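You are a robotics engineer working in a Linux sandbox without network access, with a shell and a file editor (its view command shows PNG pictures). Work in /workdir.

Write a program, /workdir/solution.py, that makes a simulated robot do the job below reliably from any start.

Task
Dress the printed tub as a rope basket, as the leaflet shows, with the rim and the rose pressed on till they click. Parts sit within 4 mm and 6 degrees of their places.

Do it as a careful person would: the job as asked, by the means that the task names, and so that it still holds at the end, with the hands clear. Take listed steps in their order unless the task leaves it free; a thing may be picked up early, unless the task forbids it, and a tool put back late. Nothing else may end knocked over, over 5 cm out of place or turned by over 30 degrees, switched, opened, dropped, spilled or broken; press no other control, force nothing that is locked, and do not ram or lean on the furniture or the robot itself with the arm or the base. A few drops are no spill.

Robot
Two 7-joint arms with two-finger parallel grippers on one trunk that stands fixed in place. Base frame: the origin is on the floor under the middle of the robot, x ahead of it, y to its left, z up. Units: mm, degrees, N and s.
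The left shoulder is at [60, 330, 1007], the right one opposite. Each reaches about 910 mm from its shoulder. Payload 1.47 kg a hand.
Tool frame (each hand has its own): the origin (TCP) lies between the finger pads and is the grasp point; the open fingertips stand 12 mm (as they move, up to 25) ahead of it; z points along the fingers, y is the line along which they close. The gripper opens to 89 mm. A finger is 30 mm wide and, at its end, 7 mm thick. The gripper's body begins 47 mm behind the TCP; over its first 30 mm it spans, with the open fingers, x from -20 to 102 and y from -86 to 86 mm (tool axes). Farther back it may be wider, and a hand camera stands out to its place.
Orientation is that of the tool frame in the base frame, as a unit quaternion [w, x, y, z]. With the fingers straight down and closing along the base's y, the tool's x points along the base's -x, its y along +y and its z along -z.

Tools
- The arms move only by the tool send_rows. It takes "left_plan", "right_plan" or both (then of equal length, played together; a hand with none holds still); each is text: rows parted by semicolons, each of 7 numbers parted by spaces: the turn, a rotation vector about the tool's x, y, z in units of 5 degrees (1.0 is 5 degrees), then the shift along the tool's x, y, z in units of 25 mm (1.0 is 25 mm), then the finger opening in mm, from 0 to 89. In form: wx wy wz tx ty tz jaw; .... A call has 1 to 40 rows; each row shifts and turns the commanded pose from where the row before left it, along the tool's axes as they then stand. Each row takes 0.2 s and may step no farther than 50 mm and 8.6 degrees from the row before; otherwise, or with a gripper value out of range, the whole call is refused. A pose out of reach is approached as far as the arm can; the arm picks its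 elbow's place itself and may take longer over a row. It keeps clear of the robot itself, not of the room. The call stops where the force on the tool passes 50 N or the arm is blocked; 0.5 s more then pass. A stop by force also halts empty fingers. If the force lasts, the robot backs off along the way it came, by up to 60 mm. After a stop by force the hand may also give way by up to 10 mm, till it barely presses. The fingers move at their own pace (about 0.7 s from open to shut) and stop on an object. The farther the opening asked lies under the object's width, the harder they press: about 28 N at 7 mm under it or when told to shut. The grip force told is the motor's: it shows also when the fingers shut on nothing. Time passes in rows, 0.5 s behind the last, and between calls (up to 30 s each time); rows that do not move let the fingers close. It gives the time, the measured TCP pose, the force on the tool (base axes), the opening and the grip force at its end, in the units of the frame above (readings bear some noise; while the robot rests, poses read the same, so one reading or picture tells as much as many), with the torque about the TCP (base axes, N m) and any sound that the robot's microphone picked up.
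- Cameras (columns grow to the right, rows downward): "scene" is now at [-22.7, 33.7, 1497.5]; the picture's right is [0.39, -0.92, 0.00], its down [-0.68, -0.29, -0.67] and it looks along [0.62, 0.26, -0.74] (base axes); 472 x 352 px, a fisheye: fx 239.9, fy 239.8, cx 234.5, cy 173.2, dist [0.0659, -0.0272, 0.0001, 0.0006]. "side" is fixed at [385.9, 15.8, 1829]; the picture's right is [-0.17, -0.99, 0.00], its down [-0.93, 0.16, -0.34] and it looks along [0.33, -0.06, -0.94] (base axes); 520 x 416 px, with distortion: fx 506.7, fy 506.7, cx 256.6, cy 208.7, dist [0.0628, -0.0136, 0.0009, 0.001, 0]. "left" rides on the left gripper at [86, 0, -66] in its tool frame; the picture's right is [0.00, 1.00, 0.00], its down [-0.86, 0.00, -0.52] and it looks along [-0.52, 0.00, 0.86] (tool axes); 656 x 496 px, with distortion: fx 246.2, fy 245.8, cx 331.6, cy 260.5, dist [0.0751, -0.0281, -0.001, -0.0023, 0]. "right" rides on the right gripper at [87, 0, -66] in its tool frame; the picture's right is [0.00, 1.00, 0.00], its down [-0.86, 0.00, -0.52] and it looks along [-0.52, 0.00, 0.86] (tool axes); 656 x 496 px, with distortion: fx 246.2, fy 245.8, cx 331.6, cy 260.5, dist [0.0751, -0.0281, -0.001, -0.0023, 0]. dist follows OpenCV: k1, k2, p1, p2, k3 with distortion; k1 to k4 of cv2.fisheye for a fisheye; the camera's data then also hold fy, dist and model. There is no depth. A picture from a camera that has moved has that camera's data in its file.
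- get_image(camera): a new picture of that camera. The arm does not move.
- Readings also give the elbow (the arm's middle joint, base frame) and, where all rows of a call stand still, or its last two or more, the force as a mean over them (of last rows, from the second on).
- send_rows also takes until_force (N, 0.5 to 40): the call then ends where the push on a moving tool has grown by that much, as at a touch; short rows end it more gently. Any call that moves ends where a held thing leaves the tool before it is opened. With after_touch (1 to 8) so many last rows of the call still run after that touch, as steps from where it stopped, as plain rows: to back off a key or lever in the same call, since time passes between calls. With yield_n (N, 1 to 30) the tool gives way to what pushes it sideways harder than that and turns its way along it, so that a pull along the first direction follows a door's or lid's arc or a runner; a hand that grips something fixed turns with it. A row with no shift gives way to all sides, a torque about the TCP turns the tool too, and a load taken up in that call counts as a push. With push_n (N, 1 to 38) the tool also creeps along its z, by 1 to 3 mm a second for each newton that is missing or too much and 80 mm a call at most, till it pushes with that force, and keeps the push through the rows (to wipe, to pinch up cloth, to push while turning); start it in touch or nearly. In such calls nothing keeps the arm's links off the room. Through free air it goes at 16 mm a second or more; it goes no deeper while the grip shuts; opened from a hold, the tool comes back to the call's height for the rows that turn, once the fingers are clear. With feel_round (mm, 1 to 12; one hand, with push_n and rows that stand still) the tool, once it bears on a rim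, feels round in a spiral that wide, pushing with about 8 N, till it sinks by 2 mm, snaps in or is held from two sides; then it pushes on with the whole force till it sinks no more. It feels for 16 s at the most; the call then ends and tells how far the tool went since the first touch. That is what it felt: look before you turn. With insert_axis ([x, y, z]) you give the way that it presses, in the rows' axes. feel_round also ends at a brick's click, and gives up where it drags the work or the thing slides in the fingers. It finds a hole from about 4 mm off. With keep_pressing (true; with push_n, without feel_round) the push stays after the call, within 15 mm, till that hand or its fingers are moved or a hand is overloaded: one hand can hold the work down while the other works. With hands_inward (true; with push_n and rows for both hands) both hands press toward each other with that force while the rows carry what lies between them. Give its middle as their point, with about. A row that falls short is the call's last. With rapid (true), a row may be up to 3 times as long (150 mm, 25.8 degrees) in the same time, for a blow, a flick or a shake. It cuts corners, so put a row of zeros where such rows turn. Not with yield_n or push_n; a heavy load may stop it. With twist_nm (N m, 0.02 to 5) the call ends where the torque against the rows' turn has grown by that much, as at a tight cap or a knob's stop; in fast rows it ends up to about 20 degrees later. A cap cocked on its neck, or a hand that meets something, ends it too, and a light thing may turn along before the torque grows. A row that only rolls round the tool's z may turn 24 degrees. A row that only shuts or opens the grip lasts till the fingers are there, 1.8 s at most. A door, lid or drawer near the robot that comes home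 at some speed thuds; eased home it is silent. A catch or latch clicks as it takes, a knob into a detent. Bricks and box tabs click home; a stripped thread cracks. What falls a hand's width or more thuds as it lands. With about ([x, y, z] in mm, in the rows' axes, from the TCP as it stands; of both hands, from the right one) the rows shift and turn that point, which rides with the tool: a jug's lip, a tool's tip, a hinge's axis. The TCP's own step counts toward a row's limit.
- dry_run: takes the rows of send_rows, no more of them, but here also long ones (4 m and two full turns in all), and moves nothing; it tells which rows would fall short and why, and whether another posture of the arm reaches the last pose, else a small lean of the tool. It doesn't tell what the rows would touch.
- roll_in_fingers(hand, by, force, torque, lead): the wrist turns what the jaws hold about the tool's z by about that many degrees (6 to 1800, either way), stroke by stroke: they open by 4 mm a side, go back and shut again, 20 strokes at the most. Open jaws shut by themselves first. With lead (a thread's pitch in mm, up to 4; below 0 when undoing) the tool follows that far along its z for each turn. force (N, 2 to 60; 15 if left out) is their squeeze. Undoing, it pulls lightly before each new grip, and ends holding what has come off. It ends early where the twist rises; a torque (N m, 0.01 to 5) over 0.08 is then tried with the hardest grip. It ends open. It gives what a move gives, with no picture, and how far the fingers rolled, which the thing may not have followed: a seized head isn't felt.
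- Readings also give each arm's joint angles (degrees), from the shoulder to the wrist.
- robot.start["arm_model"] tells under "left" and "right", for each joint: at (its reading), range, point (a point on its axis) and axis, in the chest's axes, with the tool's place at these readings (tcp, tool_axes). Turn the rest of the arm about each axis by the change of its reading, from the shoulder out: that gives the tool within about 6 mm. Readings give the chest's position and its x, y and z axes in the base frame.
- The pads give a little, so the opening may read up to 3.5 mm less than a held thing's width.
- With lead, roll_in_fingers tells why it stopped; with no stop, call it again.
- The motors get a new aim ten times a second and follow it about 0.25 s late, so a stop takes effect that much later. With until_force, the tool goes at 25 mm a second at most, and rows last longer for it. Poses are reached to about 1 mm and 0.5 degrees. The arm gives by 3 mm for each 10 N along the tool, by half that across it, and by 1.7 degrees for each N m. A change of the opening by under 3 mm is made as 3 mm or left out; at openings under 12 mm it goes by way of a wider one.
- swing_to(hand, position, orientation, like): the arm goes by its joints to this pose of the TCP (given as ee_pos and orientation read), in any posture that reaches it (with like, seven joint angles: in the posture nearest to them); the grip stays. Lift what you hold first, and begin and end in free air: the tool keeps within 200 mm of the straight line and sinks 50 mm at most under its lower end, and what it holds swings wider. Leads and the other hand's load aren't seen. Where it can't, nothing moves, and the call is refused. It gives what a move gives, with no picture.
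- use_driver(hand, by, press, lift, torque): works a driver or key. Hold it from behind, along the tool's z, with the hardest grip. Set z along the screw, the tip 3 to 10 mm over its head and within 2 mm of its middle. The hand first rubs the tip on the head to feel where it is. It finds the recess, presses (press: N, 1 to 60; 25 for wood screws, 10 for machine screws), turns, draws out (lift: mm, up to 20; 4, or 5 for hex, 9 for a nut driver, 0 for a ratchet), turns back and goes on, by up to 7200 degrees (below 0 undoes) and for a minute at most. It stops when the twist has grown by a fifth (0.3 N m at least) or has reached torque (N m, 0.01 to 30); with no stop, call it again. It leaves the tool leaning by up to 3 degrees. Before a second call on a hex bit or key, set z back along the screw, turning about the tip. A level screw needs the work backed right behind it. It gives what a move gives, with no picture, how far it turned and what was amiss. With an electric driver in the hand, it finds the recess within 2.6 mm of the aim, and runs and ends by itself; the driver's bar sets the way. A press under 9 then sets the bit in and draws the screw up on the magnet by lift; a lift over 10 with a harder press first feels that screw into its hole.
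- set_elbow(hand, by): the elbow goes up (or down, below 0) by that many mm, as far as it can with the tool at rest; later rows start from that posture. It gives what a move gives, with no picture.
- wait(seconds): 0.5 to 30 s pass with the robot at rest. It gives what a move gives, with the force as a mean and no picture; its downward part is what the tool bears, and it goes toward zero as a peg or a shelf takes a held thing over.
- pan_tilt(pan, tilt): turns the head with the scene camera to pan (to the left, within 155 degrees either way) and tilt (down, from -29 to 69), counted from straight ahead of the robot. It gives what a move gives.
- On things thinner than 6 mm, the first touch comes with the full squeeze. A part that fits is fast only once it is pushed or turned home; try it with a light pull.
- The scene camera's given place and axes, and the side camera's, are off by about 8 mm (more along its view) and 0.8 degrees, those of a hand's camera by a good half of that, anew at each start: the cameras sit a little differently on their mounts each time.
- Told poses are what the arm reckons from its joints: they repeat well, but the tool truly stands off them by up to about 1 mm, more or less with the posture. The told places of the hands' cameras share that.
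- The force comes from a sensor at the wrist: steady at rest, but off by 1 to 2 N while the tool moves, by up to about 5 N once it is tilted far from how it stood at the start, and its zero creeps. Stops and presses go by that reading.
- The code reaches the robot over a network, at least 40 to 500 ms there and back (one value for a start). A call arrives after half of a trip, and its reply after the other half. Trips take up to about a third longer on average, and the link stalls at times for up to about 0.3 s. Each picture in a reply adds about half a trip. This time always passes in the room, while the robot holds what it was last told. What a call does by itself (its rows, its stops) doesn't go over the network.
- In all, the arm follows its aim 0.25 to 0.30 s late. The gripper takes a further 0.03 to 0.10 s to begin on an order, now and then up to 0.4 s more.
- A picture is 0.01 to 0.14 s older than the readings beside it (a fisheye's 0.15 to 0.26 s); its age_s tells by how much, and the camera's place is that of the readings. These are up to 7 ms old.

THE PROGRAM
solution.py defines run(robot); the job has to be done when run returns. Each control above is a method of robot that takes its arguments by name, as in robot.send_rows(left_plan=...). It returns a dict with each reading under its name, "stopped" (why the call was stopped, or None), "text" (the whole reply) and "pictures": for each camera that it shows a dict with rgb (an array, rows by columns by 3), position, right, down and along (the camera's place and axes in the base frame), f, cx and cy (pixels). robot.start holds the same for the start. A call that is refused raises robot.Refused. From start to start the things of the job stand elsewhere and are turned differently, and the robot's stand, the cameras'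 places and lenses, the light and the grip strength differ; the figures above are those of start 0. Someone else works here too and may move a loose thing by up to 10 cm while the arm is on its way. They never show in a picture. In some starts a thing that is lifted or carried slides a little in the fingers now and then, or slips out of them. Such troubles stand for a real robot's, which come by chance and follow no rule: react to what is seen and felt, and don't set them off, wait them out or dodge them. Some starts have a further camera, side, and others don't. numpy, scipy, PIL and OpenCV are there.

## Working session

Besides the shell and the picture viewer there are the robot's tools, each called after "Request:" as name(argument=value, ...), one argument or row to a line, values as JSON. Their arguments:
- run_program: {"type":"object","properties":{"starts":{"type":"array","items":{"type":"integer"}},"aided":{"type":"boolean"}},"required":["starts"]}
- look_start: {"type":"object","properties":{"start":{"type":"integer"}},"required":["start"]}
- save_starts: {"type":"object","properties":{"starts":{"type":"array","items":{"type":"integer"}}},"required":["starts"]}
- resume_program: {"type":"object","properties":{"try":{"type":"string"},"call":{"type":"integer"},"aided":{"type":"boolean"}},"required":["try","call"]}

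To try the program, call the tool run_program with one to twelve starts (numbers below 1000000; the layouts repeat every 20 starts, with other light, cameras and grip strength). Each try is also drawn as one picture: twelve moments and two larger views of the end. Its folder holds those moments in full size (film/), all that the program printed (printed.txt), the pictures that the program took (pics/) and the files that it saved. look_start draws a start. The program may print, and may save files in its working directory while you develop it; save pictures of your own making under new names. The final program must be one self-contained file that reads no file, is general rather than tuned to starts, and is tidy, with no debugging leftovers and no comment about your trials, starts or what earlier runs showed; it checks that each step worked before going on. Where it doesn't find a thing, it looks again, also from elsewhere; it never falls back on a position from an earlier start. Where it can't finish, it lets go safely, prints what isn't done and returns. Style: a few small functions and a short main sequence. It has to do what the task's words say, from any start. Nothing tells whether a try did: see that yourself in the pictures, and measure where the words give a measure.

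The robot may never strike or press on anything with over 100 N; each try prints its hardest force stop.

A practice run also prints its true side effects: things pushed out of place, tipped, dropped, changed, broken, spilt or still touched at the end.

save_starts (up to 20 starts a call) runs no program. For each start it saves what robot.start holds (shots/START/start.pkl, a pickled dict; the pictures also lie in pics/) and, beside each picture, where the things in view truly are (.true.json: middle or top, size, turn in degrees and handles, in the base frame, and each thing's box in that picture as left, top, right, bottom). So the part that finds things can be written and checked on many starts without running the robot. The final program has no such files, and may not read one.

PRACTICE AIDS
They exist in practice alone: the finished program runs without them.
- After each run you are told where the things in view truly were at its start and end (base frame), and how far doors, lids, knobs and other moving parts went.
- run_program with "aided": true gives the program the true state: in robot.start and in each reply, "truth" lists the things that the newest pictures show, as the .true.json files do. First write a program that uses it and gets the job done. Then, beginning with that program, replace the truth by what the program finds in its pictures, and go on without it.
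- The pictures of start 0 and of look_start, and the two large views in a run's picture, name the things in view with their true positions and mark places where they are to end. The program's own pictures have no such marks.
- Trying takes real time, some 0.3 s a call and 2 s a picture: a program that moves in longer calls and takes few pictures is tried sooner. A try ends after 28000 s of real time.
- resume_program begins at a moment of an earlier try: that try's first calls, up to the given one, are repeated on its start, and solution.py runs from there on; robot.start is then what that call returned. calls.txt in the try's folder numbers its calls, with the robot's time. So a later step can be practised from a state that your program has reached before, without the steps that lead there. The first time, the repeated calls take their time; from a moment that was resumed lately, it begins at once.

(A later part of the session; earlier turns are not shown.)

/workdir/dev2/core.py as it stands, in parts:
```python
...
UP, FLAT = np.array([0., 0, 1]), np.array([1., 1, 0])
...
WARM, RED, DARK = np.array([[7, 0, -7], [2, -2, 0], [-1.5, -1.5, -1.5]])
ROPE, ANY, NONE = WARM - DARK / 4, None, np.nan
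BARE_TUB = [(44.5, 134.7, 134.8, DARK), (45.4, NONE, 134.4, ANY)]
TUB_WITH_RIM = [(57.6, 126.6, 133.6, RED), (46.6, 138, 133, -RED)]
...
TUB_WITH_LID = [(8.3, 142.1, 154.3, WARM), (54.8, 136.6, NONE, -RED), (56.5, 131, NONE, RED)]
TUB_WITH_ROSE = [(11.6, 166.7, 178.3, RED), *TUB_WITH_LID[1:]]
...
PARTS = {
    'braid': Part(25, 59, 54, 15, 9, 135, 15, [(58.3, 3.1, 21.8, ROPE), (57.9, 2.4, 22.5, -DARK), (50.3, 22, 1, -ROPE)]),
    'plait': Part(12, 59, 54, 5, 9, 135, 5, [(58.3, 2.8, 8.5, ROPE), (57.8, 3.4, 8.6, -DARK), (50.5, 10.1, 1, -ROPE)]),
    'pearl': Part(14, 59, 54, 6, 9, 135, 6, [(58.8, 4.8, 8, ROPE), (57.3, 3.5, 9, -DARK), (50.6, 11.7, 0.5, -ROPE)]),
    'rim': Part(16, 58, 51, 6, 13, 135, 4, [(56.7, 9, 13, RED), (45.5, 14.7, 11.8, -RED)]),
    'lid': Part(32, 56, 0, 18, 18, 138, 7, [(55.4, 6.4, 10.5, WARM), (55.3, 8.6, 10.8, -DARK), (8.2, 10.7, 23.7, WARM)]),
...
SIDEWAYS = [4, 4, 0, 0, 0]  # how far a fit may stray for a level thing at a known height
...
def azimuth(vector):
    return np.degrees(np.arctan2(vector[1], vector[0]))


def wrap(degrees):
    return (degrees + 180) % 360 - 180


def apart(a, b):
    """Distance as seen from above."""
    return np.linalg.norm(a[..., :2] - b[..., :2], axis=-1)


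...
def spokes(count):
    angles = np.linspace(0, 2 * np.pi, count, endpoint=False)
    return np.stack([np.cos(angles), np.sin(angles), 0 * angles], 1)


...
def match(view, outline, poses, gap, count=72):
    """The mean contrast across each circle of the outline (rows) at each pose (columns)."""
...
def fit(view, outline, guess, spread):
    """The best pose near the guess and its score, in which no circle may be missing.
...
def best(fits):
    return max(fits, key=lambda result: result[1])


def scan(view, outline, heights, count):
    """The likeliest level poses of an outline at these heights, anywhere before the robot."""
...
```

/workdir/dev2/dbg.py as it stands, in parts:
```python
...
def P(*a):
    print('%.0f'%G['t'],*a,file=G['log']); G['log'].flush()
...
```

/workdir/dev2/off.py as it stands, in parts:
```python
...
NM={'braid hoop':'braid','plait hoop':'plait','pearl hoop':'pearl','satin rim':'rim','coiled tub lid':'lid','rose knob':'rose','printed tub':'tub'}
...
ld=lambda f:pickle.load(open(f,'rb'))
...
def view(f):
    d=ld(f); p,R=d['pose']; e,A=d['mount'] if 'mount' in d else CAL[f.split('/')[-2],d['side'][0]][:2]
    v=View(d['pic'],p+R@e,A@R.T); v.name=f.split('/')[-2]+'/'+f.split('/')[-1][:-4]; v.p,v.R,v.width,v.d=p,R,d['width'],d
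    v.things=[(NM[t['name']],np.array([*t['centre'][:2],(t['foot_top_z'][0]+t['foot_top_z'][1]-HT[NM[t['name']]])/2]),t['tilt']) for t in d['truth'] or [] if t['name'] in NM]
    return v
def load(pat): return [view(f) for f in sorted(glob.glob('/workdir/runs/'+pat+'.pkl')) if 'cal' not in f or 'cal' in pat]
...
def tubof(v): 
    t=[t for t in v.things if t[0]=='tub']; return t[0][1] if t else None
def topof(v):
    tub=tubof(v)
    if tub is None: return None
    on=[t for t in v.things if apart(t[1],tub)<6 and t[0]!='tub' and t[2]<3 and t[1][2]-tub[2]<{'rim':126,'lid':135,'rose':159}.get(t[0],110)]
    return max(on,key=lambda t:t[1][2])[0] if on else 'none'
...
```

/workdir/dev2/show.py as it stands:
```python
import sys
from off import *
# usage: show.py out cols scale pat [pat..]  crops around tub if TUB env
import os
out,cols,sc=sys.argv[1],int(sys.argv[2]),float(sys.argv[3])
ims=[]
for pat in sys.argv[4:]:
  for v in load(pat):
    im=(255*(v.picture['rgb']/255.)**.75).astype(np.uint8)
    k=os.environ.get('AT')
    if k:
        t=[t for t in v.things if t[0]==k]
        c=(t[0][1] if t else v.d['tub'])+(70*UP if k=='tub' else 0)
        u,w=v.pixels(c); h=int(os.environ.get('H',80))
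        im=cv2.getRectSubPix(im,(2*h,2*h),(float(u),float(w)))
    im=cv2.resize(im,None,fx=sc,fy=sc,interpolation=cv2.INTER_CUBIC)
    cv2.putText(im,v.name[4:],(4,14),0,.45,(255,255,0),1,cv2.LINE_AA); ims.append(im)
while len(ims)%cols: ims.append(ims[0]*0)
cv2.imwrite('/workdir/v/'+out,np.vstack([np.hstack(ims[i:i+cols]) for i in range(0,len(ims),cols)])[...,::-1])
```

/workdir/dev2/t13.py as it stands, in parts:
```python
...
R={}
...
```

Request:
run_program(
  starts=[78,79,80,81,82,83,84,85,86,87],
  aided=true,
)

```text
start 78: the program ran to its end; ended at 464 s after 185 calls; force stops 0; side effects: none; picture: runs/053_start78/film.png
truly, at the start (base frame, mm): printed tub middle [712.0, 0.0, 816.0], turned -90.0 degrees; braid hoop middle [602.0, 190.0, 761.0], turned -90.0 degrees; braid hoop middle [752.0, -190.0, 761.0], turned -90.0 degrees; plait hoop middle [602.0, 340.0, 755.0], turned -90.0 degrees; pearl hoop middle [752.0, -340.0, 756.0], turned -90.0 degrees; plait hoop middle [602.0, -340.0, 755.0], turned -90.0 degrees; braid hoop middle [752.0, 190.0, 761.0], turned -90.0 degrees; coiled tub lid middle [602.0, -190.0, 765.0], turned -90.0 degrees; satin rim middle [752.0, 340.0, 757.0], turned -90.0 degrees; rose knob middle [587.0, -20.0, 762.0], turned -90.0 degrees
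truly, at the end (base frame, mm): printed tub middle [709.0, 8.0, 816.0], turned -50.0 degrees; braid hoop middle [602.0, 190.0, 761.0], turned -90.0 degrees; braid hoop middle [707.0, 8.0, 769.0], turned -42.0 degrees; plait hoop middle [602.0, 340.0, 755.0], turned -90.0 degrees; pearl hoop middle [752.0, -340.0, 756.0], turned -90.0 degrees; plait hoop middle [602.0, -340.0, 755.0], turned -90.0 degrees; braid hoop middle [748.0, 236.0, 761.0], turned -101.0 degrees; coiled tub lid middle [710.0, 8.0, 896.0], turned -90.0 degrees; satin rim middle [709.0, 8.0, 879.0], turned -86.0 degrees; rose knob middle [710.0, 8.0, 919.0], turned -90.0 degrees; leaflet middle [960.0, -240.0, 873.0], turned -90.0 degrees; grey work board middle [677.0, 0.0, 744.0], turned -90.0 degrees
Trying again: the fingers are empty
Trying again: a braid hoop was neither loose nor in its place
Trying again: the tub is not where it was
Trying again: the fingers are empty
Trying again: no lid is in sight and reach
The basket is dressed.

start 79: the program ran to its end; ended at 675 s after 298 calls; force stops 0; side effects: none; picture: runs/053_start79/film.png
truly, at the start (base frame, mm): printed tub middle [712.0, 0.0, 816.0], turned -90.0 degrees; braid hoop middle [602.0, 190.0, 761.0], turned -90.0 degrees; braid hoop middle [752.0, -190.0, 761.0], turned -90.0 degrees; plait hoop middle [602.0, 340.0, 755.0], turned -90.0 degrees; pearl hoop middle [752.0, -340.0, 756.0], turned -90.0 degrees; plait hoop middle [602.0, -340.0, 755.0], turned -90.0 degrees; braid hoop middle [752.0, 190.0, 761.0], turned -90.0 degrees; coiled tub lid middle [602.0, -190.0, 765.0], turned -90.0 degrees; satin rim middle [752.0, 340.0, 757.0], turned -90.0 degrees; rose knob middle [587.0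, -20.0, 762.0], turned -90.0 degrees
truly, at the end (base frame, mm): printed tub middle [712.0, 2.0, 816.0], turned -90.0 degrees; braid hoop middle [712.0, 1.0, 794.0], turned -93.0 degrees; braid hoop middle [712.0, 1.0, 857.0], turned -87.0 degrees; plait hoop middle [713.0, 4.0, 839.0], turned -89.0 degrees; pearl hoop middle [711.0, 2.0, 826.0], turned -89.0 degrees; plait hoop middle [714.0, 2.0, 813.0], turned -90.0 degrees; braid hoop middle [712.0, 1.0, 769.0], turned -93.0 degrees; coiled tub lid middle [711.0, 3.0, 896.0], turned -91.0 degrees; satin rim middle [712.0, 2.0, 879.0], turned -91.0 degrees; rose knob middle [711.0, 3.0, 919.0], turned -83.0 degrees; grey work board middle [677.0, 0.0, 744.0], turned -90.0 degrees; leaflet middle [960.0, -240.0, 873.0], turned -90.0 degrees; napkin middle [875.0, 563.0, 758.0], its own corners [[880.0, 676.0, 741.0], [917.0, 584.0, 741.0], [834.0, 469.0, 741.0], [790.0, 622.0, 741.0]], 33% lying open
Trying again: the rose does not go on
The basket is dressed.

start 80: the program ran to its end; ended at 549 s after 235 calls; force stops 0; side effects: none; picture: runs/053_start80/film.png
truly, at the start (base frame, mm): printed tub middle [712.0, 0.0, 816.0], turned -90.0 degrees; braid hoop middle [602.0, 190.0, 761.0], turned -90.0 degrees; braid hoop middle [752.0, -190.0, 761.0], turned -90.0 degrees; plait hoop middle [602.0, 340.0, 755.0], turned -90.0 degrees; pearl hoop middle [752.0, -340.0, 756.0], turned -90.0 degrees; plait hoop middle [602.0, -340.0, 755.0], turned -90.0 degrees; braid hoop middle [752.0, 190.0, 761.0], turned -90.0 degrees; coiled tub lid middle [602.0, -190.0, 765.0], turned -90.0 degrees; satin rim middle [752.0, 340.0, 757.0], turned -90.0 degrees; rose knob middle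 [587.0, -20.0, 762.0], turned -90.0 degrees
truly, at the end (base frame, mm): printed tub middle [712.0, -1.0, 816.0], turned -90.0 degrees; braid hoop middle [711.0, 0.0, 857.0], turned -92.0 degrees; braid hoop middle [712.0, 0.0, 769.0], turned -87.0 degrees; plait hoop middle [711.0, 0.0, 839.0], turned -91.0 degrees; pearl hoop middle [710.0, -1.0, 826.0], turned -90.0 degrees; plait hoop middle [712.0, -1.0, 813.0], turned -88.0 degrees; braid hoop middle [712.0, -1.0, 794.0], turned -89.0 degrees; coiled tub lid middle [711.0, 0.0, 896.0], turned -90.0 degrees; satin rim middle [712.0, -1.0, 879.0], turned -91.0 degrees; rose knob middle [711.0, 0.0, 919.0], turned -90.0 degrees; grey work board middle [677.0, 0.0, 744.0], turned -90.0 degrees; leaflet middle [992.0, -237.0, 873.0], turned -88.0 degrees
Trying again: the plait is not where it was
The basket is dressed.

start 81: the program ran to its end; ended at 586 s after 242 calls; force stops 0; side effects: none; picture: runs/053_start81/film.png
truly, at the start (base frame, mm): printed tub middle [712.0, 0.0, 816.0], turned -90.0 degrees; braid hoop middle [602.0, 190.0, 761.0], turned -90.0 degrees; braid hoop middle [752.0, -190.0, 761.0], turned -90.0 degrees; plait hoop middle [602.0, 340.0, 755.0], turned -90.0 degrees; pearl hoop middle [752.0, -340.0, 756.0], turned -90.0 degrees; plait hoop middle [602.0, -340.0, 755.0], turned -90.0 degrees; braid hoop middle [752.0, 190.0, 761.0], turned -90.0 degrees; coiled tub lid middle [602.0, -190.0, 765.0], turned -90.0 degrees; satin rim middle [752.0, 340.0, 757.0], turned -90.0 degrees; rose knob middle [587.0, -20.0, 762.0], turned -90.0 degrees; grey work board middle [677.0, 0.0, 744.0], turned -90.0 degrees
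truly, at the end (base frame, mm): printed tub middle [712.0, 0.0, 816.0], turned -90.0 degrees; braid hoop middle [711.0, 1.0, 794.0], turned -90.0 degrees; braid hoop middle [712.0, 1.0, 769.0], turned -89.0 degrees; plait hoop middle [711.0, 0.0, 813.0], turned -89.0 degrees; pearl hoop middle [713.0, 1.0, 826.0], turned -90.0 degrees; plait hoop middle [712.0, 0.0, 839.0], turned -90.0 degrees; braid hoop middle [712.0, 0.0, 857.0], turned -91.0 degrees; coiled tub lid middle [711.0, 0.0, 896.0], turned -90.0 degrees; satin rim middle [712.0, 0.0, 879.0], turned -93.0 degrees; rose knob middle [711.0, 0.0, 919.0], turned -90.0 degrees; grey work board middle [677.0, 0.0, 744.0], turned -90.0 degrees; leaflet middle [973.0, -237.0, 873.0], turned -89.0 degrees
Trying again: a plait hoop was neither loose nor in its place
The basket is dressed.

start 82: the program ran to its end; ended at 608 s after 272 calls; force stops 0; side effects: none; picture: runs/053_start82/film.png
truly, at the start (base frame, mm): printed tub middle [712.0, 0.0, 816.0], turned -90.0 degrees; braid hoop middle [602.0, 190.0, 761.0], turned -90.0 degrees; braid hoop middle [752.0, -190.0, 761.0], turned -90.0 degrees; plait hoop middle [602.0, 340.0, 755.0], turned -90.0 degrees; pearl hoop middle [752.0, -340.0, 756.0], turned -90.0 degrees; plait hoop middle [602.0, -340.0, 755.0], turned -90.0 degrees; braid hoop middle [752.0, 190.0, 761.0], turned -90.0 degrees; coiled tub lid middle [602.0, -190.0, 765.0], turned -90.0 degrees; satin rim middle [752.0, 340.0, 757.0], turned -90.0 degrees; rose knob middle [587.0, -20.0, 762.0], turned -90.0 degrees
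truly, at the end (base frame, mm): printed tub middle [714.0, 1.0, 816.0], turned -91.0 degrees; braid hoop middle [713.0, 3.0, 857.0], turned -94.0 degrees; braid hoop middle [714.0, 1.0, 794.0], turned -91.0 degrees; plait hoop middle [712.0, 2.0, 813.0], turned -93.0 degrees; pearl hoop middle [713.0, 0.0, 826.0], turned -91.0 degrees; plait hoop middle [713.0, 2.0, 839.0], turned 178.0 degrees; braid hoop middle [714.0, 0.0, 769.0], turned -95.0 degrees; coiled tub lid middle [714.0, 1.0, 896.0], turned -88.0 degrees; satin rim middle [714.0, 1.0, 879.0], turned -92.0 degrees; rose knob middle [714.0, 1.0, 919.0], turned -90.0 degrees; grey work board middle [677.0, 0.0, 744.0], turned -90.0 degrees; leaflet middle [987.0, -238.0, 873.0], turned -91.0 degrees
Trying again: the hoop has sagged in the fingers
Trying again: the fingers are empty
The basket is dressed.

start 83: the program ran to its end; ended at 532 s after 226 calls; force stops 0; side effects: none; picture: runs/053_start83/film.png
truly, at the start (base frame, mm): printed tub middle [712.0, 0.0, 816.0], turned -90.0 degrees; braid hoop middle [602.0, 190.0, 761.0], turned -90.0 degrees; braid hoop middle [752.0, -190.0, 761.0], turned -90.0 degrees; plait hoop middle [602.0, 340.0, 755.0], turned -90.0 degrees; pearl hoop middle [752.0, -340.0, 756.0], turned -90.0 degrees; plait hoop middle [602.0, -340.0, 755.0], turned -90.0 degrees; braid hoop middle [752.0, 190.0, 761.0], turned -90.0 degrees; coiled tub lid middle [602.0, -190.0, 765.0], turned -90.0 degrees; satin rim middle [752.0, 340.0, 757.0], turned -90.0 degrees; rose knob middle [587.0, -20.0, 762.0], turned -90.0 degrees
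truly, at the end (base frame, mm): printed tub middle [714.0, 1.0, 816.0], turned -90.0 degrees; braid hoop middle [713.0, 0.0, 794.0], turned -90.0 degrees; braid hoop middle [714.0, 2.0, 769.0], turned -89.0 degrees; plait hoop middle [713.0, 0.0, 813.0], turned -90.0 degrees; pearl hoop middle [714.0, 0.0, 826.0], turned -88.0 degrees; plait hoop middle [713.0, -1.0, 839.0], turned -89.0 degrees; braid hoop middle [713.0, 1.0, 857.0], turned -92.0 degrees; coiled tub lid middle [713.0, 1.0, 896.0], turned -90.0 degrees; satin rim middle [714.0, 1.0, 879.0], turned -90.0 degrees; rose knob middle [713.0, 1.0, 919.0], turned -90.0 degrees; grey work board middle [677.0, 0.0, 744.0], turned -90.0 degrees; leaflet middle [979.0, -238.0, 873.0], turned -89.0 degrees
The basket is dressed.

start 84: the program ran to its end; ended at 504 s after 226 calls; force stops 0; side effects: none; picture: runs/053_start84/film.png
truly, at the start (base frame, mm): printed tub middle [712.0, 0.0, 816.0], turned -90.0 degrees; braid hoop middle [602.0, 190.0, 761.0], turned -90.0 degrees; braid hoop middle [752.0, -190.0, 761.0], turned -90.0 degrees; plait hoop middle [602.0, 340.0, 755.0], turned -90.0 degrees; pearl hoop middle [752.0, -340.0, 756.0], turned -90.0 degrees; plait hoop middle [602.0, -340.0, 755.0], turned -90.0 degrees; braid hoop middle [752.0, 190.0, 761.0], turned -90.0 degrees; coiled tub lid middle [602.0, -190.0, 765.0], turned -90.0 degrees; satin rim middle [752.0, 340.0, 757.0], turned -90.0 degrees; rose knob middle [587.0, -20.0, 762.0], turned -90.0 degrees
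truly, at the end (base frame, mm): printed tub middle [714.0, -1.0, 816.0], turned -90.0 degrees; braid hoop middle [713.0, 1.0, 857.0], turned -91.0 degrees; braid hoop middle [714.0, -1.0, 769.0], turned -90.0 degrees; plait hoop middle [714.0, -1.0, 813.0], turned -91.0 degrees; pearl hoop middle [712.0, -1.0, 826.0], turned -89.0 degrees; plait hoop middle [712.0, -1.0, 839.0], turned -89.0 degrees; braid hoop middle [714.0, -1.0, 794.0], turned -91.0 degrees; coiled tub lid middle [713.0, -1.0, 896.0], turned -90.0 degrees; satin rim middle [714.0, -1.0, 879.0], turned -90.0 degrees; rose knob middle [713.0, -1.0, 919.0], turned -90.0 degrees; grey work board middle [677.0, 0.0, 744.0], turned -90.0 degrees; leaflet middle [993.0, -236.0, 873.0], turned -85.0 degrees
Trying again: the fingers are empty
The basket is dressed.

start 85: the program ran to its end; ended at 588 s after 242 calls; force stops 0; side effects: none; picture: runs/053_start85/film.png
truly, at the start (base frame, mm): printed tub middle [712.0, 0.0, 816.0], turned -90.0 degrees; braid hoop middle [602.0, 190.0, 761.0], turned -90.0 degrees; braid hoop middle [752.0, -190.0, 761.0], turned -90.0 degrees; plait hoop middle [602.0, 340.0, 755.0], turned -90.0 degrees; pearl hoop middle [752.0, -340.0, 756.0], turned -90.0 degrees; plait hoop middle [602.0, -340.0, 755.0], turned -90.0 degrees; braid hoop middle [752.0, 190.0, 761.0], turned -90.0 degrees; coiled tub lid middle [602.0, -190.0, 765.0], turned -90.0 degrees; satin rim middle [752.0, 340.0, 757.0], turned -90.0 degrees; rose knob middle [587.0, -20.0, 762.0], turned -90.0 degrees
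truly, at the end (base frame, mm): printed tub middle [713.0, 0.0, 816.0], turned -90.0 degrees; braid hoop middle [714.0, 0.0, 794.0], turned -93.0 degrees; braid hoop middle [712.0, 0.0, 857.0], turned -89.0 degrees; plait hoop middle [714.0, 0.0, 813.0], turned -92.0 degrees; pearl hoop middle [713.0, -2.0, 826.0], turned -88.0 degrees; plait hoop middle [712.0, -1.0, 839.0], turned -87.0 degrees; braid hoop middle [713.0, 0.0, 769.0], turned -93.0 degrees; coiled tub lid middle [712.0, 0.0, 896.0], turned -89.0 degrees; satin rim middle [713.0, 0.0, 879.0], turned -92.0 degrees; rose knob middle [712.0, 0.0, 919.0], turned -90.0 degrees; grey work board middle [677.0, 0.0, 744.0], turned -90.0 degrees; leaflet middle [997.0, -238.0, 873.0], turned -93.0 degrees
Trying again: a pearl hoop was neither loose nor in its place
The basket is dressed.

start 86: the program ran to its end; ended at 568 s after 235 calls; force stops 0; side effects: none; picture: runs/053_start86/film.png
truly, at the start (base frame, mm): printed tub middle [712.0, 0.0, 816.0], turned -90.0 degrees; braid hoop middle [602.0, 190.0, 761.0], turned -90.0 degrees; braid hoop middle [752.0, -190.0, 761.0], turned -90.0 degrees; plait hoop middle [602.0, 340.0, 755.0], turned -90.0 degrees; pearl hoop middle [752.0, -340.0, 756.0], turned -90.0 degrees; plait hoop middle [602.0, -340.0, 755.0], turned -90.0 degrees; braid hoop middle [752.0, 190.0, 761.0], turned -90.0 degrees; coiled tub lid middle [602.0, -190.0, 765.0], turned -90.0 degrees; satin rim middle [752.0, 340.0, 757.0], turned -90.0 degrees; rose knob middle [587.0, -20.0, 762.0], turned -90.0 degrees
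truly, at the end (base frame, mm): printed tub middle [713.0, 0.0, 816.0], turned -90.0 degrees; braid hoop middle [712.0, 0.0, 857.0], turned -89.0 degrees; braid hoop middle [714.0, 2.0, 769.0], turned -88.0 degrees; plait hoop middle [712.0, 0.0, 839.0], turned -89.0 degrees; pearl hoop middle [713.0, 1.0, 826.0], turned -89.0 degrees; plait hoop middle [714.0, 0.0, 813.0], turned -92.0 degrees; braid hoop middle [714.0, 0.0, 794.0], turned -92.0 degrees; coiled tub lid middle [712.0, 1.0, 896.0], turned -90.0 degrees; satin rim middle [713.0, 0.0, 879.0], turned -89.0 degrees; rose knob middle [712.0, 1.0, 919.0], turned -90.0 degrees; grey work board middle [677.0, 0.0, 744.0], turned -90.0 degrees; leaflet middle [982.0, -236.0, 873.0], turned -89.0 degrees
Trying again: the plait is not where it was
The basket is dressed.

start 87: the program ran to its end; ended at 607 s after 298 calls; force stops 0; side effects: none; picture: runs/053_start87/film.png
truly, at the start (base frame, mm): printed tub middle [712.0, 0.0, 816.0], turned -90.0 degrees; braid hoop middle [602.0, 190.0, 761.0], turned -90.0 degrees; braid hoop middle [752.0, -190.0, 761.0], turned -90.0 degrees; plait hoop middle [602.0, 340.0, 755.0], turned -90.0 degrees; pearl hoop middle [752.0, -340.0, 756.0], turned -90.0 degrees; plait hoop middle [602.0, -340.0, 755.0], turned -90.0 degrees; braid hoop middle [752.0, 190.0, 761.0], turned -90.0 degrees; coiled tub lid middle [602.0, -190.0, 765.0], turned -90.0 degrees; satin rim middle [752.0, 340.0, 757.0], turned -90.0 degrees; rose knob middle [587.0, -20.0, 762.0], turned -90.0 degrees
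truly, at the end (base frame, mm): printed tub middle [713.0, 3.0, 816.0], turned -90.0 degrees; braid hoop middle [713.0, 2.0, 857.0], turned -91.0 degrees; braid hoop middle [713.0, 3.0, 794.0], turned -86.0 degrees; plait hoop middle [713.0, 1.0, 839.0], turned -90.0 degrees; pearl hoop middle [712.0, 4.0, 826.0], turned -88.0 degrees; plait hoop middle [712.0, 2.0, 813.0], turned -87.0 degrees; braid hoop middle [712.0, 2.0, 769.0], turned -91.0 degrees; coiled tub lid middle [712.0, 2.0, 896.0], turned -90.0 degrees; satin rim middle [713.0, 3.0, 879.0], turned -89.0 degrees; rose knob middle [712.0, 2.0, 919.0], turned -91.0 degrees; grey work board middle [677.0, 0.0, 744.0], turned -90.0 degrees; leaflet middle [971.0, -237.0, 873.0], turned -91.0 degrees; napkin middle [876.0, 562.0, 758.0], its own corners [[880.0, 675.0, 741.0], [917.0, 583.0, 741.0], [835.0, 468.0, 741.0], [790.0, 622.0, 741.0]], 33% lying open
Trying again: the braid is not where it was
Trying again: the rose does not go on
The basket is dressed.
```

```bash
cd /workdir; sed -n '1,/step 7/p' runs/053_start78/log.txt | cut -c1-210 | head -70
```

```text
8    mount left [ 0.1 -2.4  4. ] [ 0.2 -0.1 -0.2]
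17    mount right [-4.2  4.1  6.3] [0.3 0.3 0.3]
17    board [  0.    0.  747.4]
17    tub #6 [710.7   2.8 747.4] 0.62 err [-1.3  2.8 -1.6] tilt 0
17 == step 0 braid in place False ([18, 17], 33)
17    tub #6 [710.7   2.8 747.4] 0.62 err [-1.3  2.8 -1.6] tilt 0
17    survey #6 rim [752. 340.] 1.66 | rose [585. -16.] 0.63 | plait [ 601. -337.] 0.61 | plait [603. 339.] 0.58 | pearl [ 750. -337.] 0.53 | braid [ 749.9 -187.   748.7    0.9    0.9] 0.52 | lid [ 601. -188.] 
17    grasp [ 749.9 -187. ] right 27
53    survey #7 rose [575.   6.] 0.58 | braid [ 751.6 -188.2  749.6    0.9    0.6] 0.55 err [-0.4  1.8  0.6] tilt 0 | lid [ 604. -189.] 0.48 | plait [ 600. -336.] 0.37 | pearl [ 751. -338.] 0.24
70    picked 8.8 [ 0.7  0.  -0.6]
78      right [660.6 -22.8 960.8] F 0.0 w 0.0 ['stopped in row 1 (right hand): the held thing left the tool; the commanded '] 
79    widths 0.0 0.0 -0.8
84    put_on MISHAP the fingers are empty
88    tub #9 [714.3   1.1 749.6] 0.57 err [2.3 1.1 0.6] tilt 0
88 == step 0 braid in place False ([20, 20], 33)
88    tub #9 [714.3   1.1 749.6] 0.57 err [2.3 1.1 0.6] tilt 0
88    survey #9 rim [753. 338.] 1.65 | rose [585. -17.] 0.61 | pearl [ 750. -336.] 0.59 | braid [753.4 189.1 751.1  -0.9  -1.2] 0.51 | lid [ 601. -189.] 0.50 | plait [ 601. -337.] 0.49 | plait [604. 338.] 0.48 
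109    tub #10 [709.6  11.7 749.6] 0.44 err [-2.4 11.7  0.6] tilt 0
114      left [708.3  32.5 937.5] F 0.4 w 88.8 ['stopped in row 9 (left hand): the force on the tool changed by as much as w'] 
114    poke left [708.3  32.5 937.5] (89, array([ 0. , 20. , 24.4]), 175, 141)
128    tub #12 [592.5  44.  749.6] 0.39 err [-137.5  -63.     0.6] tilt 0
128 == step 0 braid in place True ([112, 112], 33)
128    tub #12 [592.5  44.  749.6] 0.39 err [-137.5  -63.     0.6] tilt 0
128 == step 1 braid in place True ([112, 112], 58)
128    tub #12 [597.5 203.2 749.6] 0.33 err [-132.5   96.2    0.6] tilt 0
128 == step 2 plait in place True ([112, 112], 70)
128    tub #12 [597.5 203.2 749.6] 0.33 err [-132.5   96.2    0.6] tilt 0
128 == step 3 pearl in place True ([112, 112], 84)
128    tub #12 [592.5  44.  749.6] 0.39 err [-137.5  -63.     0.6] tilt 0
128 == step 4 plait in place True ([112, 112], 96)
128    tub #12 [592.5  44.  749.6] 0.39 err [-137.5  -63.     0.6] tilt 0
128 == step 5 braid in place True ([112, 112], 121)
128 == step 6 rim in place False [116.3  82.6   0. ] 0.13
128    tub #12 [597.5 203.2 749.6] 0.33 err [-132.5   96.2    0.6] tilt 0
128    survey #12 rim [751.  339.5 750.4  -0.8   0.4] 1.55 | rose [585. -19.] 0.68 | lid [ 599. -187.] 0.49
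128    grasp [751.  339.5] left -13
164    survey #13 rim [752.9 342.7 748.5  -0.4  -0.5] 1.63 err [ 0.9 -0.3 -0.5] tilt 0 | rose [694. 303.] 0.37
174    picked 13.2 [0.3 0.3 0.3]
184    sight_tub MISHAP the tub is not where it was
184    seat MISHAP the tub is not where it was
199    widths 0.0 0.0 0.0 0.0 0.0 0.0 0.0 0.0 0.0 0.0
205    put_on MISHAP the tub is not where it was
209 == step 6 rim in place False [161.9 162.7   0. ] 0.07
209    tub #16 [734.9  73.5 748.5] 0.52 err [  4.9 -33.5  -0.5] tilt 0
209    survey #16 rim [753.6 343.3 748.5  -0.   -0. ] 1.61 | rose [584. -15.] 0.57 | lid [ 600. -188.] 0.51
232    pick MISHAP the fingers are empty
238    bring_back MISHAP the fingers are empty
241 == step 6 rim in place False [ 58.9 -46.    0. ] 0.08
241    tub #18 [746.8 104.1 748.5] 0.46 err [  9.8 -10.9  -0.5] tilt 0
241    survey #18 rim [752.4 346.6 748.7  -0.   -0.3] 1.66 | rose [584. -17.] 0.62 | lid [ 600. -188.] 0.49
241    grasp [752.4 346.6] left -18
257    survey #19 rim [753.2 347.3 748.3  -0.3  -0.4] 1.62 err [ 0.2  0.3 -0.7] tilt 0 | rose [751. 264.] 0.38
267    picked 13.2 [ 0.4 -0.7  0.4]
277    tub #20 [744.8 106.1 748.3] 0.48 err [ 7.8 -8.9 -0.7] tilt 0
281      left [696.5 122.3 914. ] F 0.7 w 13.2 ['stopped in row 9 (left hand): the force on the tool changed by as much as w'] 
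284    tub #21 [736.  114.7 748.3] 0.49 err [-1.  -0.3 -0.7] tilt 0
289      left [688.  130.6 909. ] F 0.7 w 13.2 ['stopped in row 13 (left hand): the force on the tool changed by as much as '] 
292    widths 0.0 0.0 0.0 0.0 0.0 0.0 0.0 0.0 0.0 0.0 0.0 0.0
298 == step 6 rim in place True [0. 0. 0.] 0.61
301    tub #24 [736.8 114.8 748.3] 0.70 err [-0.2 -0.2 -0.7] tilt 0
306      left [747.7 112.1 904.1] F 0.2 w 88.8 ['stopped in row 7 (left hand): the force on the tool changed by as much as w'] 
306    poke left [747.7 112.1 904.1] (89, [-15, 0, 12], 147, 133)
316      left [748.3 112.  902.4] F 21.8 w 89.2 ['heard: snap'] 
318    press True [748.1 112.  903.6]
322 == step 6 rim in place True [0. 0. 0.] 0.61
322 == step 7 lid in place False [0. 0. 0.] 0.61
```

```bash
cd /workdir/dev2; python3 show.py a.png 3 0.75 '053_start78/00[89]_*' '053_start78/01[0-2]_*' '053_start78/015_*'; grep -n . ../runs/053_start78/calls.txt | sed -n 18,40p | cut -d: -f2 | tr '\n' ';'; python3 - <<'E'
import sys; sys.path.insert(0,'/workdir/dev2')
from off import *
for v in load('053_start78/00[89]_*')+load('053_start78/01[0-2]_*'): print(v.name,v.p,[t for t in v.things if t[0] in('tub','braid')])
E
```

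```text
18 69.5 s send_rows;19 70.7 s send_rows;20 72.0 s send_rows;21 74.1 s send_rows;22 76.5 s send_rows;23 77.5 s send_rows;24 79.3 s send_rows;25 80.3 s send_rows;26 83.8 s send_rows;27 85.7 s send_rows;28 87.6 s send_rows;29 87.9 s get_image;30 88.4 s get_image;31 108.8 s send_rows;32 109.1 s get_image;33 111.3 s send_rows;34 114.0 s send_rows;35 116.4 s send_rows;36 118.3 s send_rows;37 120.0 s send_rows;38 121.3 s send_rows;39 124.0 s send_rows;40 126.1 s send_rows;053_start78/008_l_braid [ 689.5  269.3 1010.6] [('tub', array([712.,   0., 749.]), 0), ('braid', array([602., 190., 749.]), 0), ('braid', array([722.,  15., 866.]), 40), ('braid', array([752., 190., 749.]), 0)]
053_start78/009_r_braid [ 690.2 -269.6 1008.7] [('tub', array([712.,   0., 749.]), 0), ('braid', array([602., 190., 749.]), 0), ('braid', array([722.,  15., 866.]), 40), ('braid', array([752., 190., 749.]), 0)]
053_start78/010_l_braid [702.7   1.1 996. ] [('tub', array([712.,   0., 749.]), 0), ('braid', array([602., 190., 749.]), 0), ('braid', array([722.,  15., 866.]), 40), ('braid', array([752., 190., 749.]), 0)]
053_start78/011_l_braid [ 539.9  169.8 1009.9] [('tub', array([730., 107., 749.]), 0), ('braid', array([602., 190., 749.]), 0), ('braid', array([730., 113., 866.]), 21), ('braid', array([747., 227., 749.]), 0)]
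053_start78/012_r_braid [ 539.7 -169.9 1010.1] [('tub', array([730., 107., 749.]), 0), ('braid', array([602., 190., 749.]), 0), ('braid', array([730., 113., 866.]), 21), ('braid', array([747., 227., 749.]), 0)]
```

View /workdir/v/a.png

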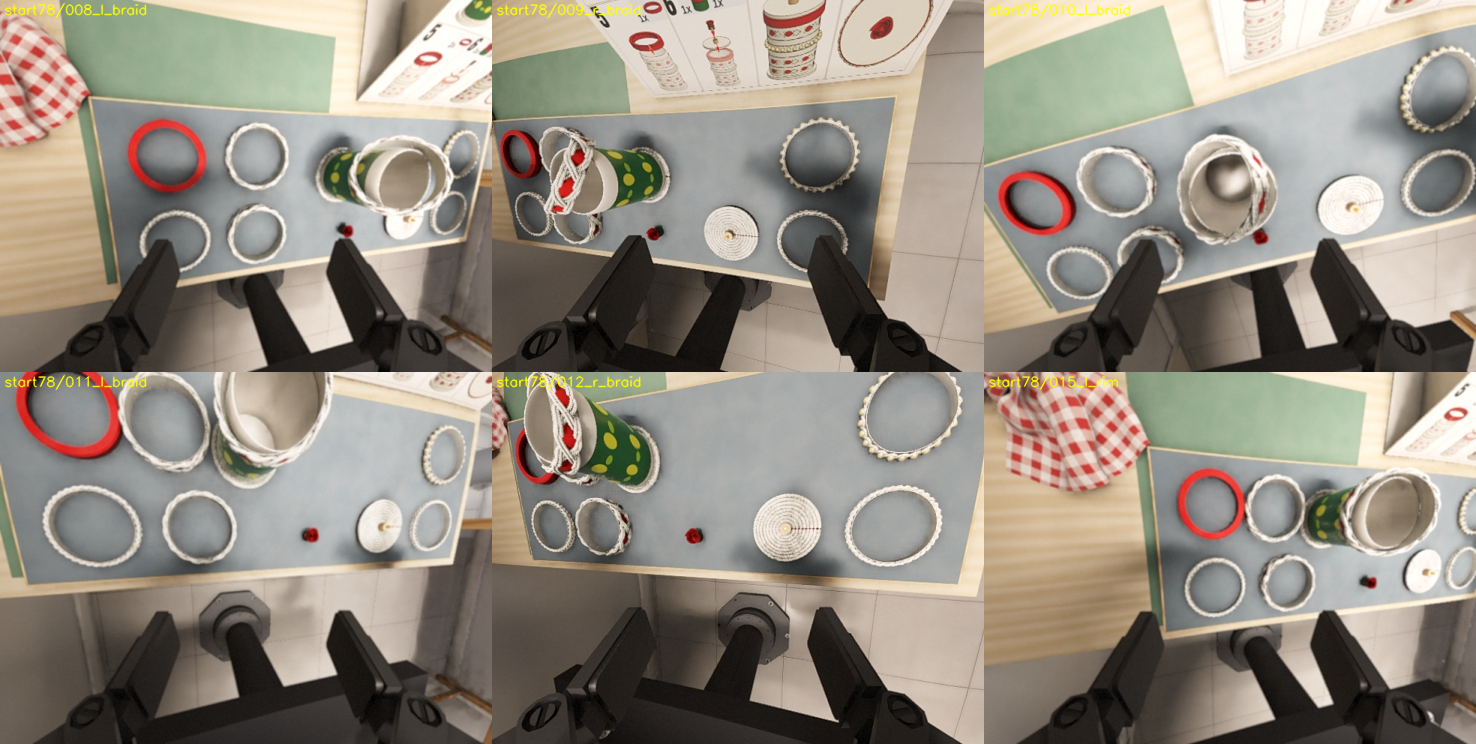

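```bash
cd /workdir/dev2; cat > t41.py <<'E'
from off import *
import json
S={}
for f in sorted(glob.glob('/workdir/runs/0[2-5]*/*.pkl')):
    k=f.split('_')[-1][:-4]
    if k not in ('braid','plait','pearl','rim'): continue
    try: d=ld(f)
    except Exception: continue
    if not isinstance(d,dict) or not d.get('truth') or not d.get('mount') or d['width']<30: continue
    T=[(NM[t['name']],np.array(t['centre']),t['tilt']) for t in d['truth'] if t['name'] in NM]
    tub=[t for t in T if t[0]=='tub']
    if not tub: continue
    for t in T:
        if t[0] in ('braid','plait','pearl','rim') and apart(t[1],tub[0][1])<70 and 3<t[2]<177 and t[1][2]>790:
            S.setdefault((f.split('/')[-2],t[0],t[2],*(t[1]-tub[0][1]+[0,0,67]).astype(int).tolist()),[]).append(f)
pickle.dump(S,open('/tmp/hooked.pkl','wb'))
for k,v in S.items(): print(*k,'|',' '.join(x.split('/')[-1][:5] for x in v))
E
python3 t41.py
```

```text
023_start9 plait 11 1 0 117 | 020_l 021_r
029_start9 plait 11 1 0 117 | 001_l 002_r 003_l
031_start10 braid 9 0 1 120 | 009_l 010_r 011_l
031_start10 braid 10 0 1 119 | 012_r
031_start10 pearl 11 0 0 119 | 025_l 026_r 027_l
031_start10 pearl 14 0 0 119 | 028_r
031_start14 plait 12 0 0 117 | 034_l 035_r 036_l
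032_start24 braid 8 1 0 119 | 035_l 036_r 037_l
032_start28 plait 12 1 0 119 | 028_l 029_r 030_l
033_start33 braid 8 0 1 119 | 029_l 030_r 031_l
033_start49 braid 9 0 0 119 | 013_l 014_r 015_l
043_start40 pearl 52 1 -24 120 | 022_l 023_r 024_l 025_r 026_l
043_start40 pearl 46 -3 -18 123 | 027_r
043_start40 pearl 44 -2 -17 123 | 028_l 029_r 030_l
043_start40 pearl 43 -1 -16 124 | 031_r
043_start40 pearl 43 -2 -15 124 | 032_l 033_r 034_l 035_r 036_l 037_r 038_l 039_r 040_l 041_r 042_l 043_r 044_l 045_r 046_l 047_r
044_start40 plait 65 -11 31 113 | 013_l 014_r 015_l 016_r
044_start40 pearl 52 2 -24 120 | 044_l 045_r 046_l 047_r
044_start40 pearl 16 0 -2 122 | 049_l 050_r 051_l 052_r 053_l
044_start40 pearl 18 2 0 123 | 054_r
044_start40 pearl 18 1 -2 123 | 055_l 056_r 057_l 058_r
044_start40 pearl 18 2 -1 123 | 060_l 061_r 062_l 063_r 064_l
044_start40 pearl 20 1 2 123 | 065_r
044_start40 pearl 17 2 -1 123 | 066_l 067_r 068_l 069_r 070_l 071_r 072_l 073_r 074_l 075_r 076_l 077_r 078_l 079_r
045_start40 plait 64 -5 32 113 | 013_l 014_r 015_l 016_r 017_r
049_start50 pearl 13 0 1 121 | 021_l 022_r 023_l
049_start50 pearl 16 0 1 121 | 024_r
049_start50 plait 12 0 0 118 | 029_l 030_r 031_l
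049_start50 plait 13 0 0 118 | 032_r
049_start51 pearl 12 0 0 119 | 024_l 025_r 026_l
049_start51 pearl 14 0 1 119 | 027_r
049_start59 plait 11 0 0 117 | 025_l 026_r 027_l
049_start59 plait 12 0 0 117 | 028_r
050_start67 plait 11 0 1 117 | 025_l 026_r 027_l
050_start67 plait 12 0 0 117 | 028_r
052_start72 pearl 11 0 1 119 | 027_l 028_r 029_l
052_start72 pearl 13 0 1 119 | 030_r
052_start74 pearl 11 1 0 119 | 021_l 022_r 023_l
052_start74 pearl 13 0 1 119 | 024_r
052_start75 pearl 10 0 0 116 | 024_l 025_r 026_l
052_start75 pearl 11 0 0 116 | 027_r
052_start75 plait 10 0 0 117 | 035_l 036_r 037_l
053_start78 braid 40 10 15 129 | 008_l 009_r 010_l
053_start78 braid 21 0 6 129 | 011_l 012_r 013_l 015_l 016_r
053_start78 braid 14 -3 0 126 | 017_l 018_r 019_l
053_start81 plait 11 0 0 117 | 017_l 018_r 019_l
053_start85 pearl 11 1 0 118 | 021_l 022_r 023_l
053_start85 pearl 12 0 1 118 | 024_r
```

```bash
cd /workdir/dev2; cat > t42.py <<'E'
from off import *
S=ld('/tmp/hooked.pkl')
def hooked(views,part,tub,gap=2):
    way,tilt,z=np.mgrid[0:360:12,8:70:4,110:121:5].reshape(3,-1)
    low=spokes(30)[way//12]
    poses=np.c_[tub+50*(1-np.cos(np.radians(tilt)))[:,None]*low+z[:,None]*UP, tilt[:,None]*np.cross(UP,low)[:,:2]]
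    s=sum(match(v,part.outline,poses,gap).mean(0) for v in views)/len(views)
    i=np.argmax(s); far=(abs(wrap(way-way[i]))>50)&(tilt>25)
    return int(way[i]),int(tilt[i]),int(z[i]),round(float(s[i]),2),'| hooked',round(float(s[tilt>=28].max()),2),'wedged',round(float(s[tilt<=20].max()),2),'other way',round(float(s[far].max()),2)
if __name__=='__main__':
  for k,fs in S.items():
    vs=[view(f) for f in fs]; vs=[v for v in vs if v.p[2]>1003]
    n=0
    for a,b in zip(vs,vs[1:]):
        if a.d['side']=='left' and b.d['side']=='right' and n<3:
            n+=1
            tub=tubof(a); tub=best([fit(v,BARE_TUB,tub,SIDEWAYS) for v in (a,b)])[0][:3]
            print(k[0][4:],*k[1:3],'way',round(azimuth(np.array(k[3:5]))) if k[2]>20 else '-',a.p[:2].round(),'->',*hooked([a,b],PARTS[k[1]],tub))
E
python3 t42.py
```

```text
start9 plait 11 way - [601. 300.] -> 288 16 110 0.17 | hooked 0.09 wedged 0.17 other way 0.09
start9 plait 11 way - [601. 300.] -> 288 16 110 0.18 | hooked 0.09 wedged 0.18 other way 0.09
start10 braid 9 way - [600. 300.] -> 132 8 115 0.11 | hooked 0.09 wedged 0.11 other way 0.06
start10 pearl 11 way - [601. 300.] -> 264 16 110 0.14 | hooked 0.08 wedged 0.14 other way 0.08
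start14 plait 12 way - [600. 300.] -> 96 20 110 0.15 | hooked 0.09 wedged 0.15 other way 0.09
start24 braid 8 way - [601. 300.] -> 0 8 110 0.16 | hooked 0.1 wedged 0.16 other way 0.1
start28 plait 12 way - [600. 300.] -> 276 16 110 0.15 | hooked 0.1 wedged 0.15 other way 0.07
start33 braid 8 way - [600. 300.] -> 60 8 110 0.12 | hooked 0.06 wedged 0.12 other way 0.05
start49 braid 9 way - [600. 300.] -> 0 8 110 0.1 | hooked 0.07 wedged 0.1 other way 0.07
start40 pearl 52 way -88 [690. 270.] -> 264 56 120 0.15 | hooked 0.15 wedged 0.06 other way 0.06
start40 pearl 52 way -88 [690. 270.] -> 276 56 120 0.17 | hooked 0.17 wedged 0.09 other way 0.09
start40 pearl 44 way -97 [540. 170.] -> 252 40 120 0.14 | hooked 0.14 wedged 0.06 other way 0.05
start40 pearl 43 way -98 [650. 370.] -> 264 48 120 0.18 | hooked 0.18 wedged 0.08 other way 0.08
start40 pearl 43 way -98 [599. 300.] -> 264 48 120 0.12 | hooked 0.12 wedged 0.08 other way 0.08
start40 pearl 43 way -98 [691. 270.] -> 264 44 120 0.15 | hooked 0.15 wedged 0.1 other way 0.08
start40 plait 65 way 110 [600. 300.] -> 108 68 115 0.15 | hooked 0.15 wedged 0.09 other way 0.08
start40 plait 65 way 110 [690. 270.] -> 108 68 115 0.12 | hooked 0.12 wedged 0.08 other way 0.1
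start40 pearl 52 way -85 [690. 270.] -> 264 56 120 0.17 | hooked 0.17 wedged 0.09 other way 0.08
start40 pearl 52 way -85 [690. 270.] -> 276 56 120 0.15 | hooked 0.15 wedged 0.09 other way 0.1
start40 pearl 16 way - [690. 270.] -> 252 32 120 0.13 | hooked 0.13 wedged 0.12 other way 0.08
start40 pearl 16 way - [540. 170.] -> 252 12 110 0.14 | hooked 0.09 wedged 0.14 other way 0.05
start40 pearl 18 way - [601. 301.] -> 96 20 110 0.13 | hooked 0.08 wedged 0.13 other way 0.08
start40 pearl 18 way - [650. 369.] -> 96 20 110 0.13 | hooked 0.09 wedged 0.13 other way 0.09
start40 pearl 18 way - [650. 369.] -> 84 20 110 0.14 | hooked 0.1 wedged 0.14 other way 0.1
start40 pearl 18 way - [599. 300.] -> 96 20 110 0.13 | hooked 0.07 wedged 0.13 other way 0.07
start40 pearl 17 way - [599. 300.] -> 96 20 110 0.14 | hooked 0.07 wedged 0.14 other way 0.07
start40 pearl 17 way - [690. 270.] -> 288 16 110 0.13 | hooked 0.09 wedged 0.13 other way 0.09
start40 pearl 17 way - [540. 171.] -> 324 12 120 0.11 | hooked 0.07 wedged 0.11 other way 0.07
start40 plait 64 way 99 [600. 300.] -> 96 68 115 0.19 | hooked 0.19 wedged 0.11 other way 0.08
start40 plait 64 way 99 [690. 270.] -> 96 68 115 0.14 | hooked 0.14 wedged 0.09 other way 0.08
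start50 pearl 13 way - [601. 300.] -> 264 16 110 0.13 | hooked 0.08 wedged 0.13 other way 0.08
start50 plait 12 way - [691. 270.] -> 240 32 120 0.1 | hooked 0.1 wedged 0.08 other way 0.09
start51 pearl 12 way - [690. 270.] -> 348 8 110 0.13 | hooked 0.09 wedged 0.13 other way 0.09
start59 plait 11 way - [599. 299.] -> 264 16 110 0.18 | hooked 0.1 wedged 0.18 other way 0.09
start67 plait 11 way - [600. 300.] -> 276 20 110 0.12 | hooked 0.06 wedged 0.12 other way 0.06
start72 pearl 11 way - [600. 300.] -> 24 12 110 0.14 | hooked 0.09 wedged 0.14 other way 0.09
start74 pearl 11 way - [600. 300.] -> 96 20 110 0.13 | hooked 0.11 wedged 0.13 other way 0.09
start75 pearl 10 way - [600. 300.] -> 96 16 110 0.15 | hooked 0.09 wedged 0.15 other way 0.09
start75 plait 10 way - [540. 170.] -> 264 16 110 0.13 | hooked 0.08 wedged 0.13 other way 0.07
start78 braid 40 way 56 [690. 269.] -> 60 36 120 0.16 | hooked 0.16 wedged 0.05 other way 0.06
start78 braid 21 way 90 [540. 170.] -> 120 64 110 0.1 | hooked 0.1 wedged 0.09 other way 0.07
start78 braid 21 way 90 [650. 370.] -> 96 28 120 0.11 | hooked 0.11 wedged 0.05 other way 0.06
start78 braid 14 way - [600. 301.] -> 144 12 110 0.1 | hooked 0.06 wedged 0.1 other way 0.06
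start81 plait 11 way - [599. 301.] -> 288 44 120 0.11 | hooked 0.11 wedged 0.1 other way 0.06
start85 pearl 11 way - [600. 300.] -> 84 16 110 0.13 | hooked 0.11 wedged 0.13 other way 0.11
```

```bash
cd /workdir/dev2; cat > t43.py <<'E'
from off import *
S=ld('/tmp/hooked.pkl'); H={f for fs in S.values() for f in fs}
rng=np.random.default_rng(1); R=[]
for r in sorted(glob.glob('/workdir/runs/05[023]*')+glob.glob('/workdir/runs/04[3459]*')):
    fs=[f for f in sorted(glob.glob(r+'/*.pkl')) if 'cal' not in f]
    pairs=[(a,b) for a,b in zip(fs,fs[1:]) if '_l_' in a and '_r_' in b]
    for a,b in pairs:
        if rng.random()>(0.35 if a in H else .16) and '78' not in r: continue
        a,b=view(a),view(b)
        if min(a.p[2],b.p[2])<1003 or tubof(a) is None: continue
        top=topof(a); o={'rim':TUB_WITH_RIM,'lid':TUB_WITH_LID,'rose':TUB_WITH_ROSE}.get(top,BARE_TUB); tub=tubof(a)
        true=[fit(v,o,tub,SIDEWAYS)[1] for v in(a,b)]
        gs=[g for v in(a,b) for g in scan(v,o,[tub[2]],4) if apart(g,tub)>30]
        false=[[fit(v,o,g,SIDEWAYS)[1] for v in(a,b)] for g in gs]
        R.append((top if top in('rim','lid','rose') else 'hook' if '/workdir/runs/'+a.name+'.pkl' in H else 'bare',a.name,round(a.p[0],-1),max(true),np.mean(true),np.max(false),np.mean(false,1).max()))
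for k in('bare','hook','rim','lid','rose'):
    r=[x for x in R if x[0]==k]; e=np.array([x[3:] for x in r])
    if not r: continue
    f=lambda a:' '.join('%.2f'%x for x in a)
    print(k,len(r),'true max',f(np.sort(e[:,0])[:5]),'| true mean',f(np.sort(e[:,1])[:6]),'| false max',f(np.sort(e[:,2])[-4:]),'| false mean',f(np.sort(e[:,3])[-4:]))
    print('    ',[(x[1][4:-6],x[2]) for x in sorted(r,key=lambda x:x[4])[:4]])
E
time python3 t43.py
```

```text
bare 62 true max 0.50 0.50 0.52 0.53 0.53 | true mean 0.39 0.49 0.50 0.50 0.51 0.52 | false max 0.51 0.51 0.52 0.52 | false mean 0.41 0.41 0.42 0.42
     [('start63/031_l', np.float64(540.0)), ('start79/005_l', np.float64(600.0)), ('start79/017_l', np.float64(600.0)), ('start54/021_l', np.float64(600.0))]
hook 17 true max 0.39 0.49 0.49 0.52 0.53 | true mean 0.21 0.31 0.36 0.42 0.42 0.47 | false max 0.47 0.49 0.51 0.52 | false mean 0.39 0.39 0.40 0.43
     [('start78/015', np.float64(650.0)), ('start78/017', np.float64(600.0)), ('start78/011_l', np.float64(540.0)), ('start40/032_l', np.float64(650.0))]
rim 14 true max 0.52 0.52 0.55 0.56 0.57 | true mean 0.42 0.42 0.48 0.52 0.52 0.53 | false max 0.09 0.09 0.09 0.09 | false mean 0.06 0.07 0.07 0.07
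     [('start78/022', np.float64(600.0)), ('start78/025', np.float64(600.0)), ('start66/033', np.float64(600.0)), ('start65/036', np.float64(600.0))]
lid 5 true max 0.54 0.55 0.58 0.59 0.60 | true mean 0.51 0.53 0.54 0.57 0.57 | false max 0.15 0.16 0.17 0.18 | false mean 0.08 0.08 0.09 0.10
     [('start58/053', np.float64(600.0)), ('start73/050_', np.float64(690.0)), ('start61/040', np.float64(600.0)), ('start78/033', np.float64(600.0))]
rose 6 true max 0.54 0.55 0.56 0.56 0.57 | true mean 0.54 0.54 0.55 0.55 0.56 0.58 | false max 0.12 0.19 0.20 0.21 | false mean 0.08 0.08 0.09 0.10
     [('start78/039_', np.float64(600.0)), ('start59/050_', np.float64(600.0)), ('start66/046_', np.float64(600.0)), ('start69/050_', np.float64(600.0))]
real	3m4.960s
user	3m0.399s
sys	0m8.800s
```

```bash
cd /workdir/dev2; cat > t44.py <<'E'
from off import *
S=ld('/tmp/hooked.pkl'); H={f for fs in S.values() for f in fs}
rng=np.random.default_rng(1); P=[]
for r in sorted(glob.glob('/workdir/runs/05[023]*')+glob.glob('/workdir/runs/04[3459]*')):
    fs=[f for f in sorted(glob.glob(r+'/*.pkl')) if 'cal' not in f]
    for a,b in [(a,b) for a,b in zip(fs,fs[1:]) if '_l_' in a and '_r_' in b]:
        if rng.random()>(0.35 if a in H else .16) and '78' not in r and '050_start63/03' not in a: continue
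        va,vb=view(a),view(b)
        if min(va.p[2],vb.p[2])<1003 or tubof(va) is None or topof(va) in('rim','lid','rose'): continue
        P.append((a,b,a in H))
pickle.dump(P,open('/tmp/pairs.pkl','wb')); print(len(P))
pairs=[]
for a,b,h in P[::3]:
    for v in (view(a),view(b)): pairs.append((v,tubof(v)))
for hue,name in((ROPE,'rope'),(WARM,'warm'),(-DARK,'light')):
    print(name)
    for r in (57.5,58.5,59.5):
        print(r,' '.join('%.2f'%np.mean([match(v,[(r,z,N,hue)],np.r_[p,0,0][None],1.5)[0,0] for v,p in pairs]) for z in (0,1.5,3,4.5,6)))
E
python3 t44.py
```

```text
82
rope
57.5 0.35 0.36 0.35 0.32 0.28
58.5 0.32 0.36 0.37 0.36 0.33
59.5 0.26 0.32 0.36 0.37 0.37
warm
57.5 0.32 0.32 0.30 0.26 0.23
58.5 0.32 0.33 0.33 0.30 0.27
59.5 0.29 0.32 0.33 0.33 0.31
light
57.5 0.15 0.21 0.26 0.26 0.22
58.5 0.07 0.15 0.23 0.27 0.28
59.5 -0.01 0.06 0.15 0.23 0.28
```

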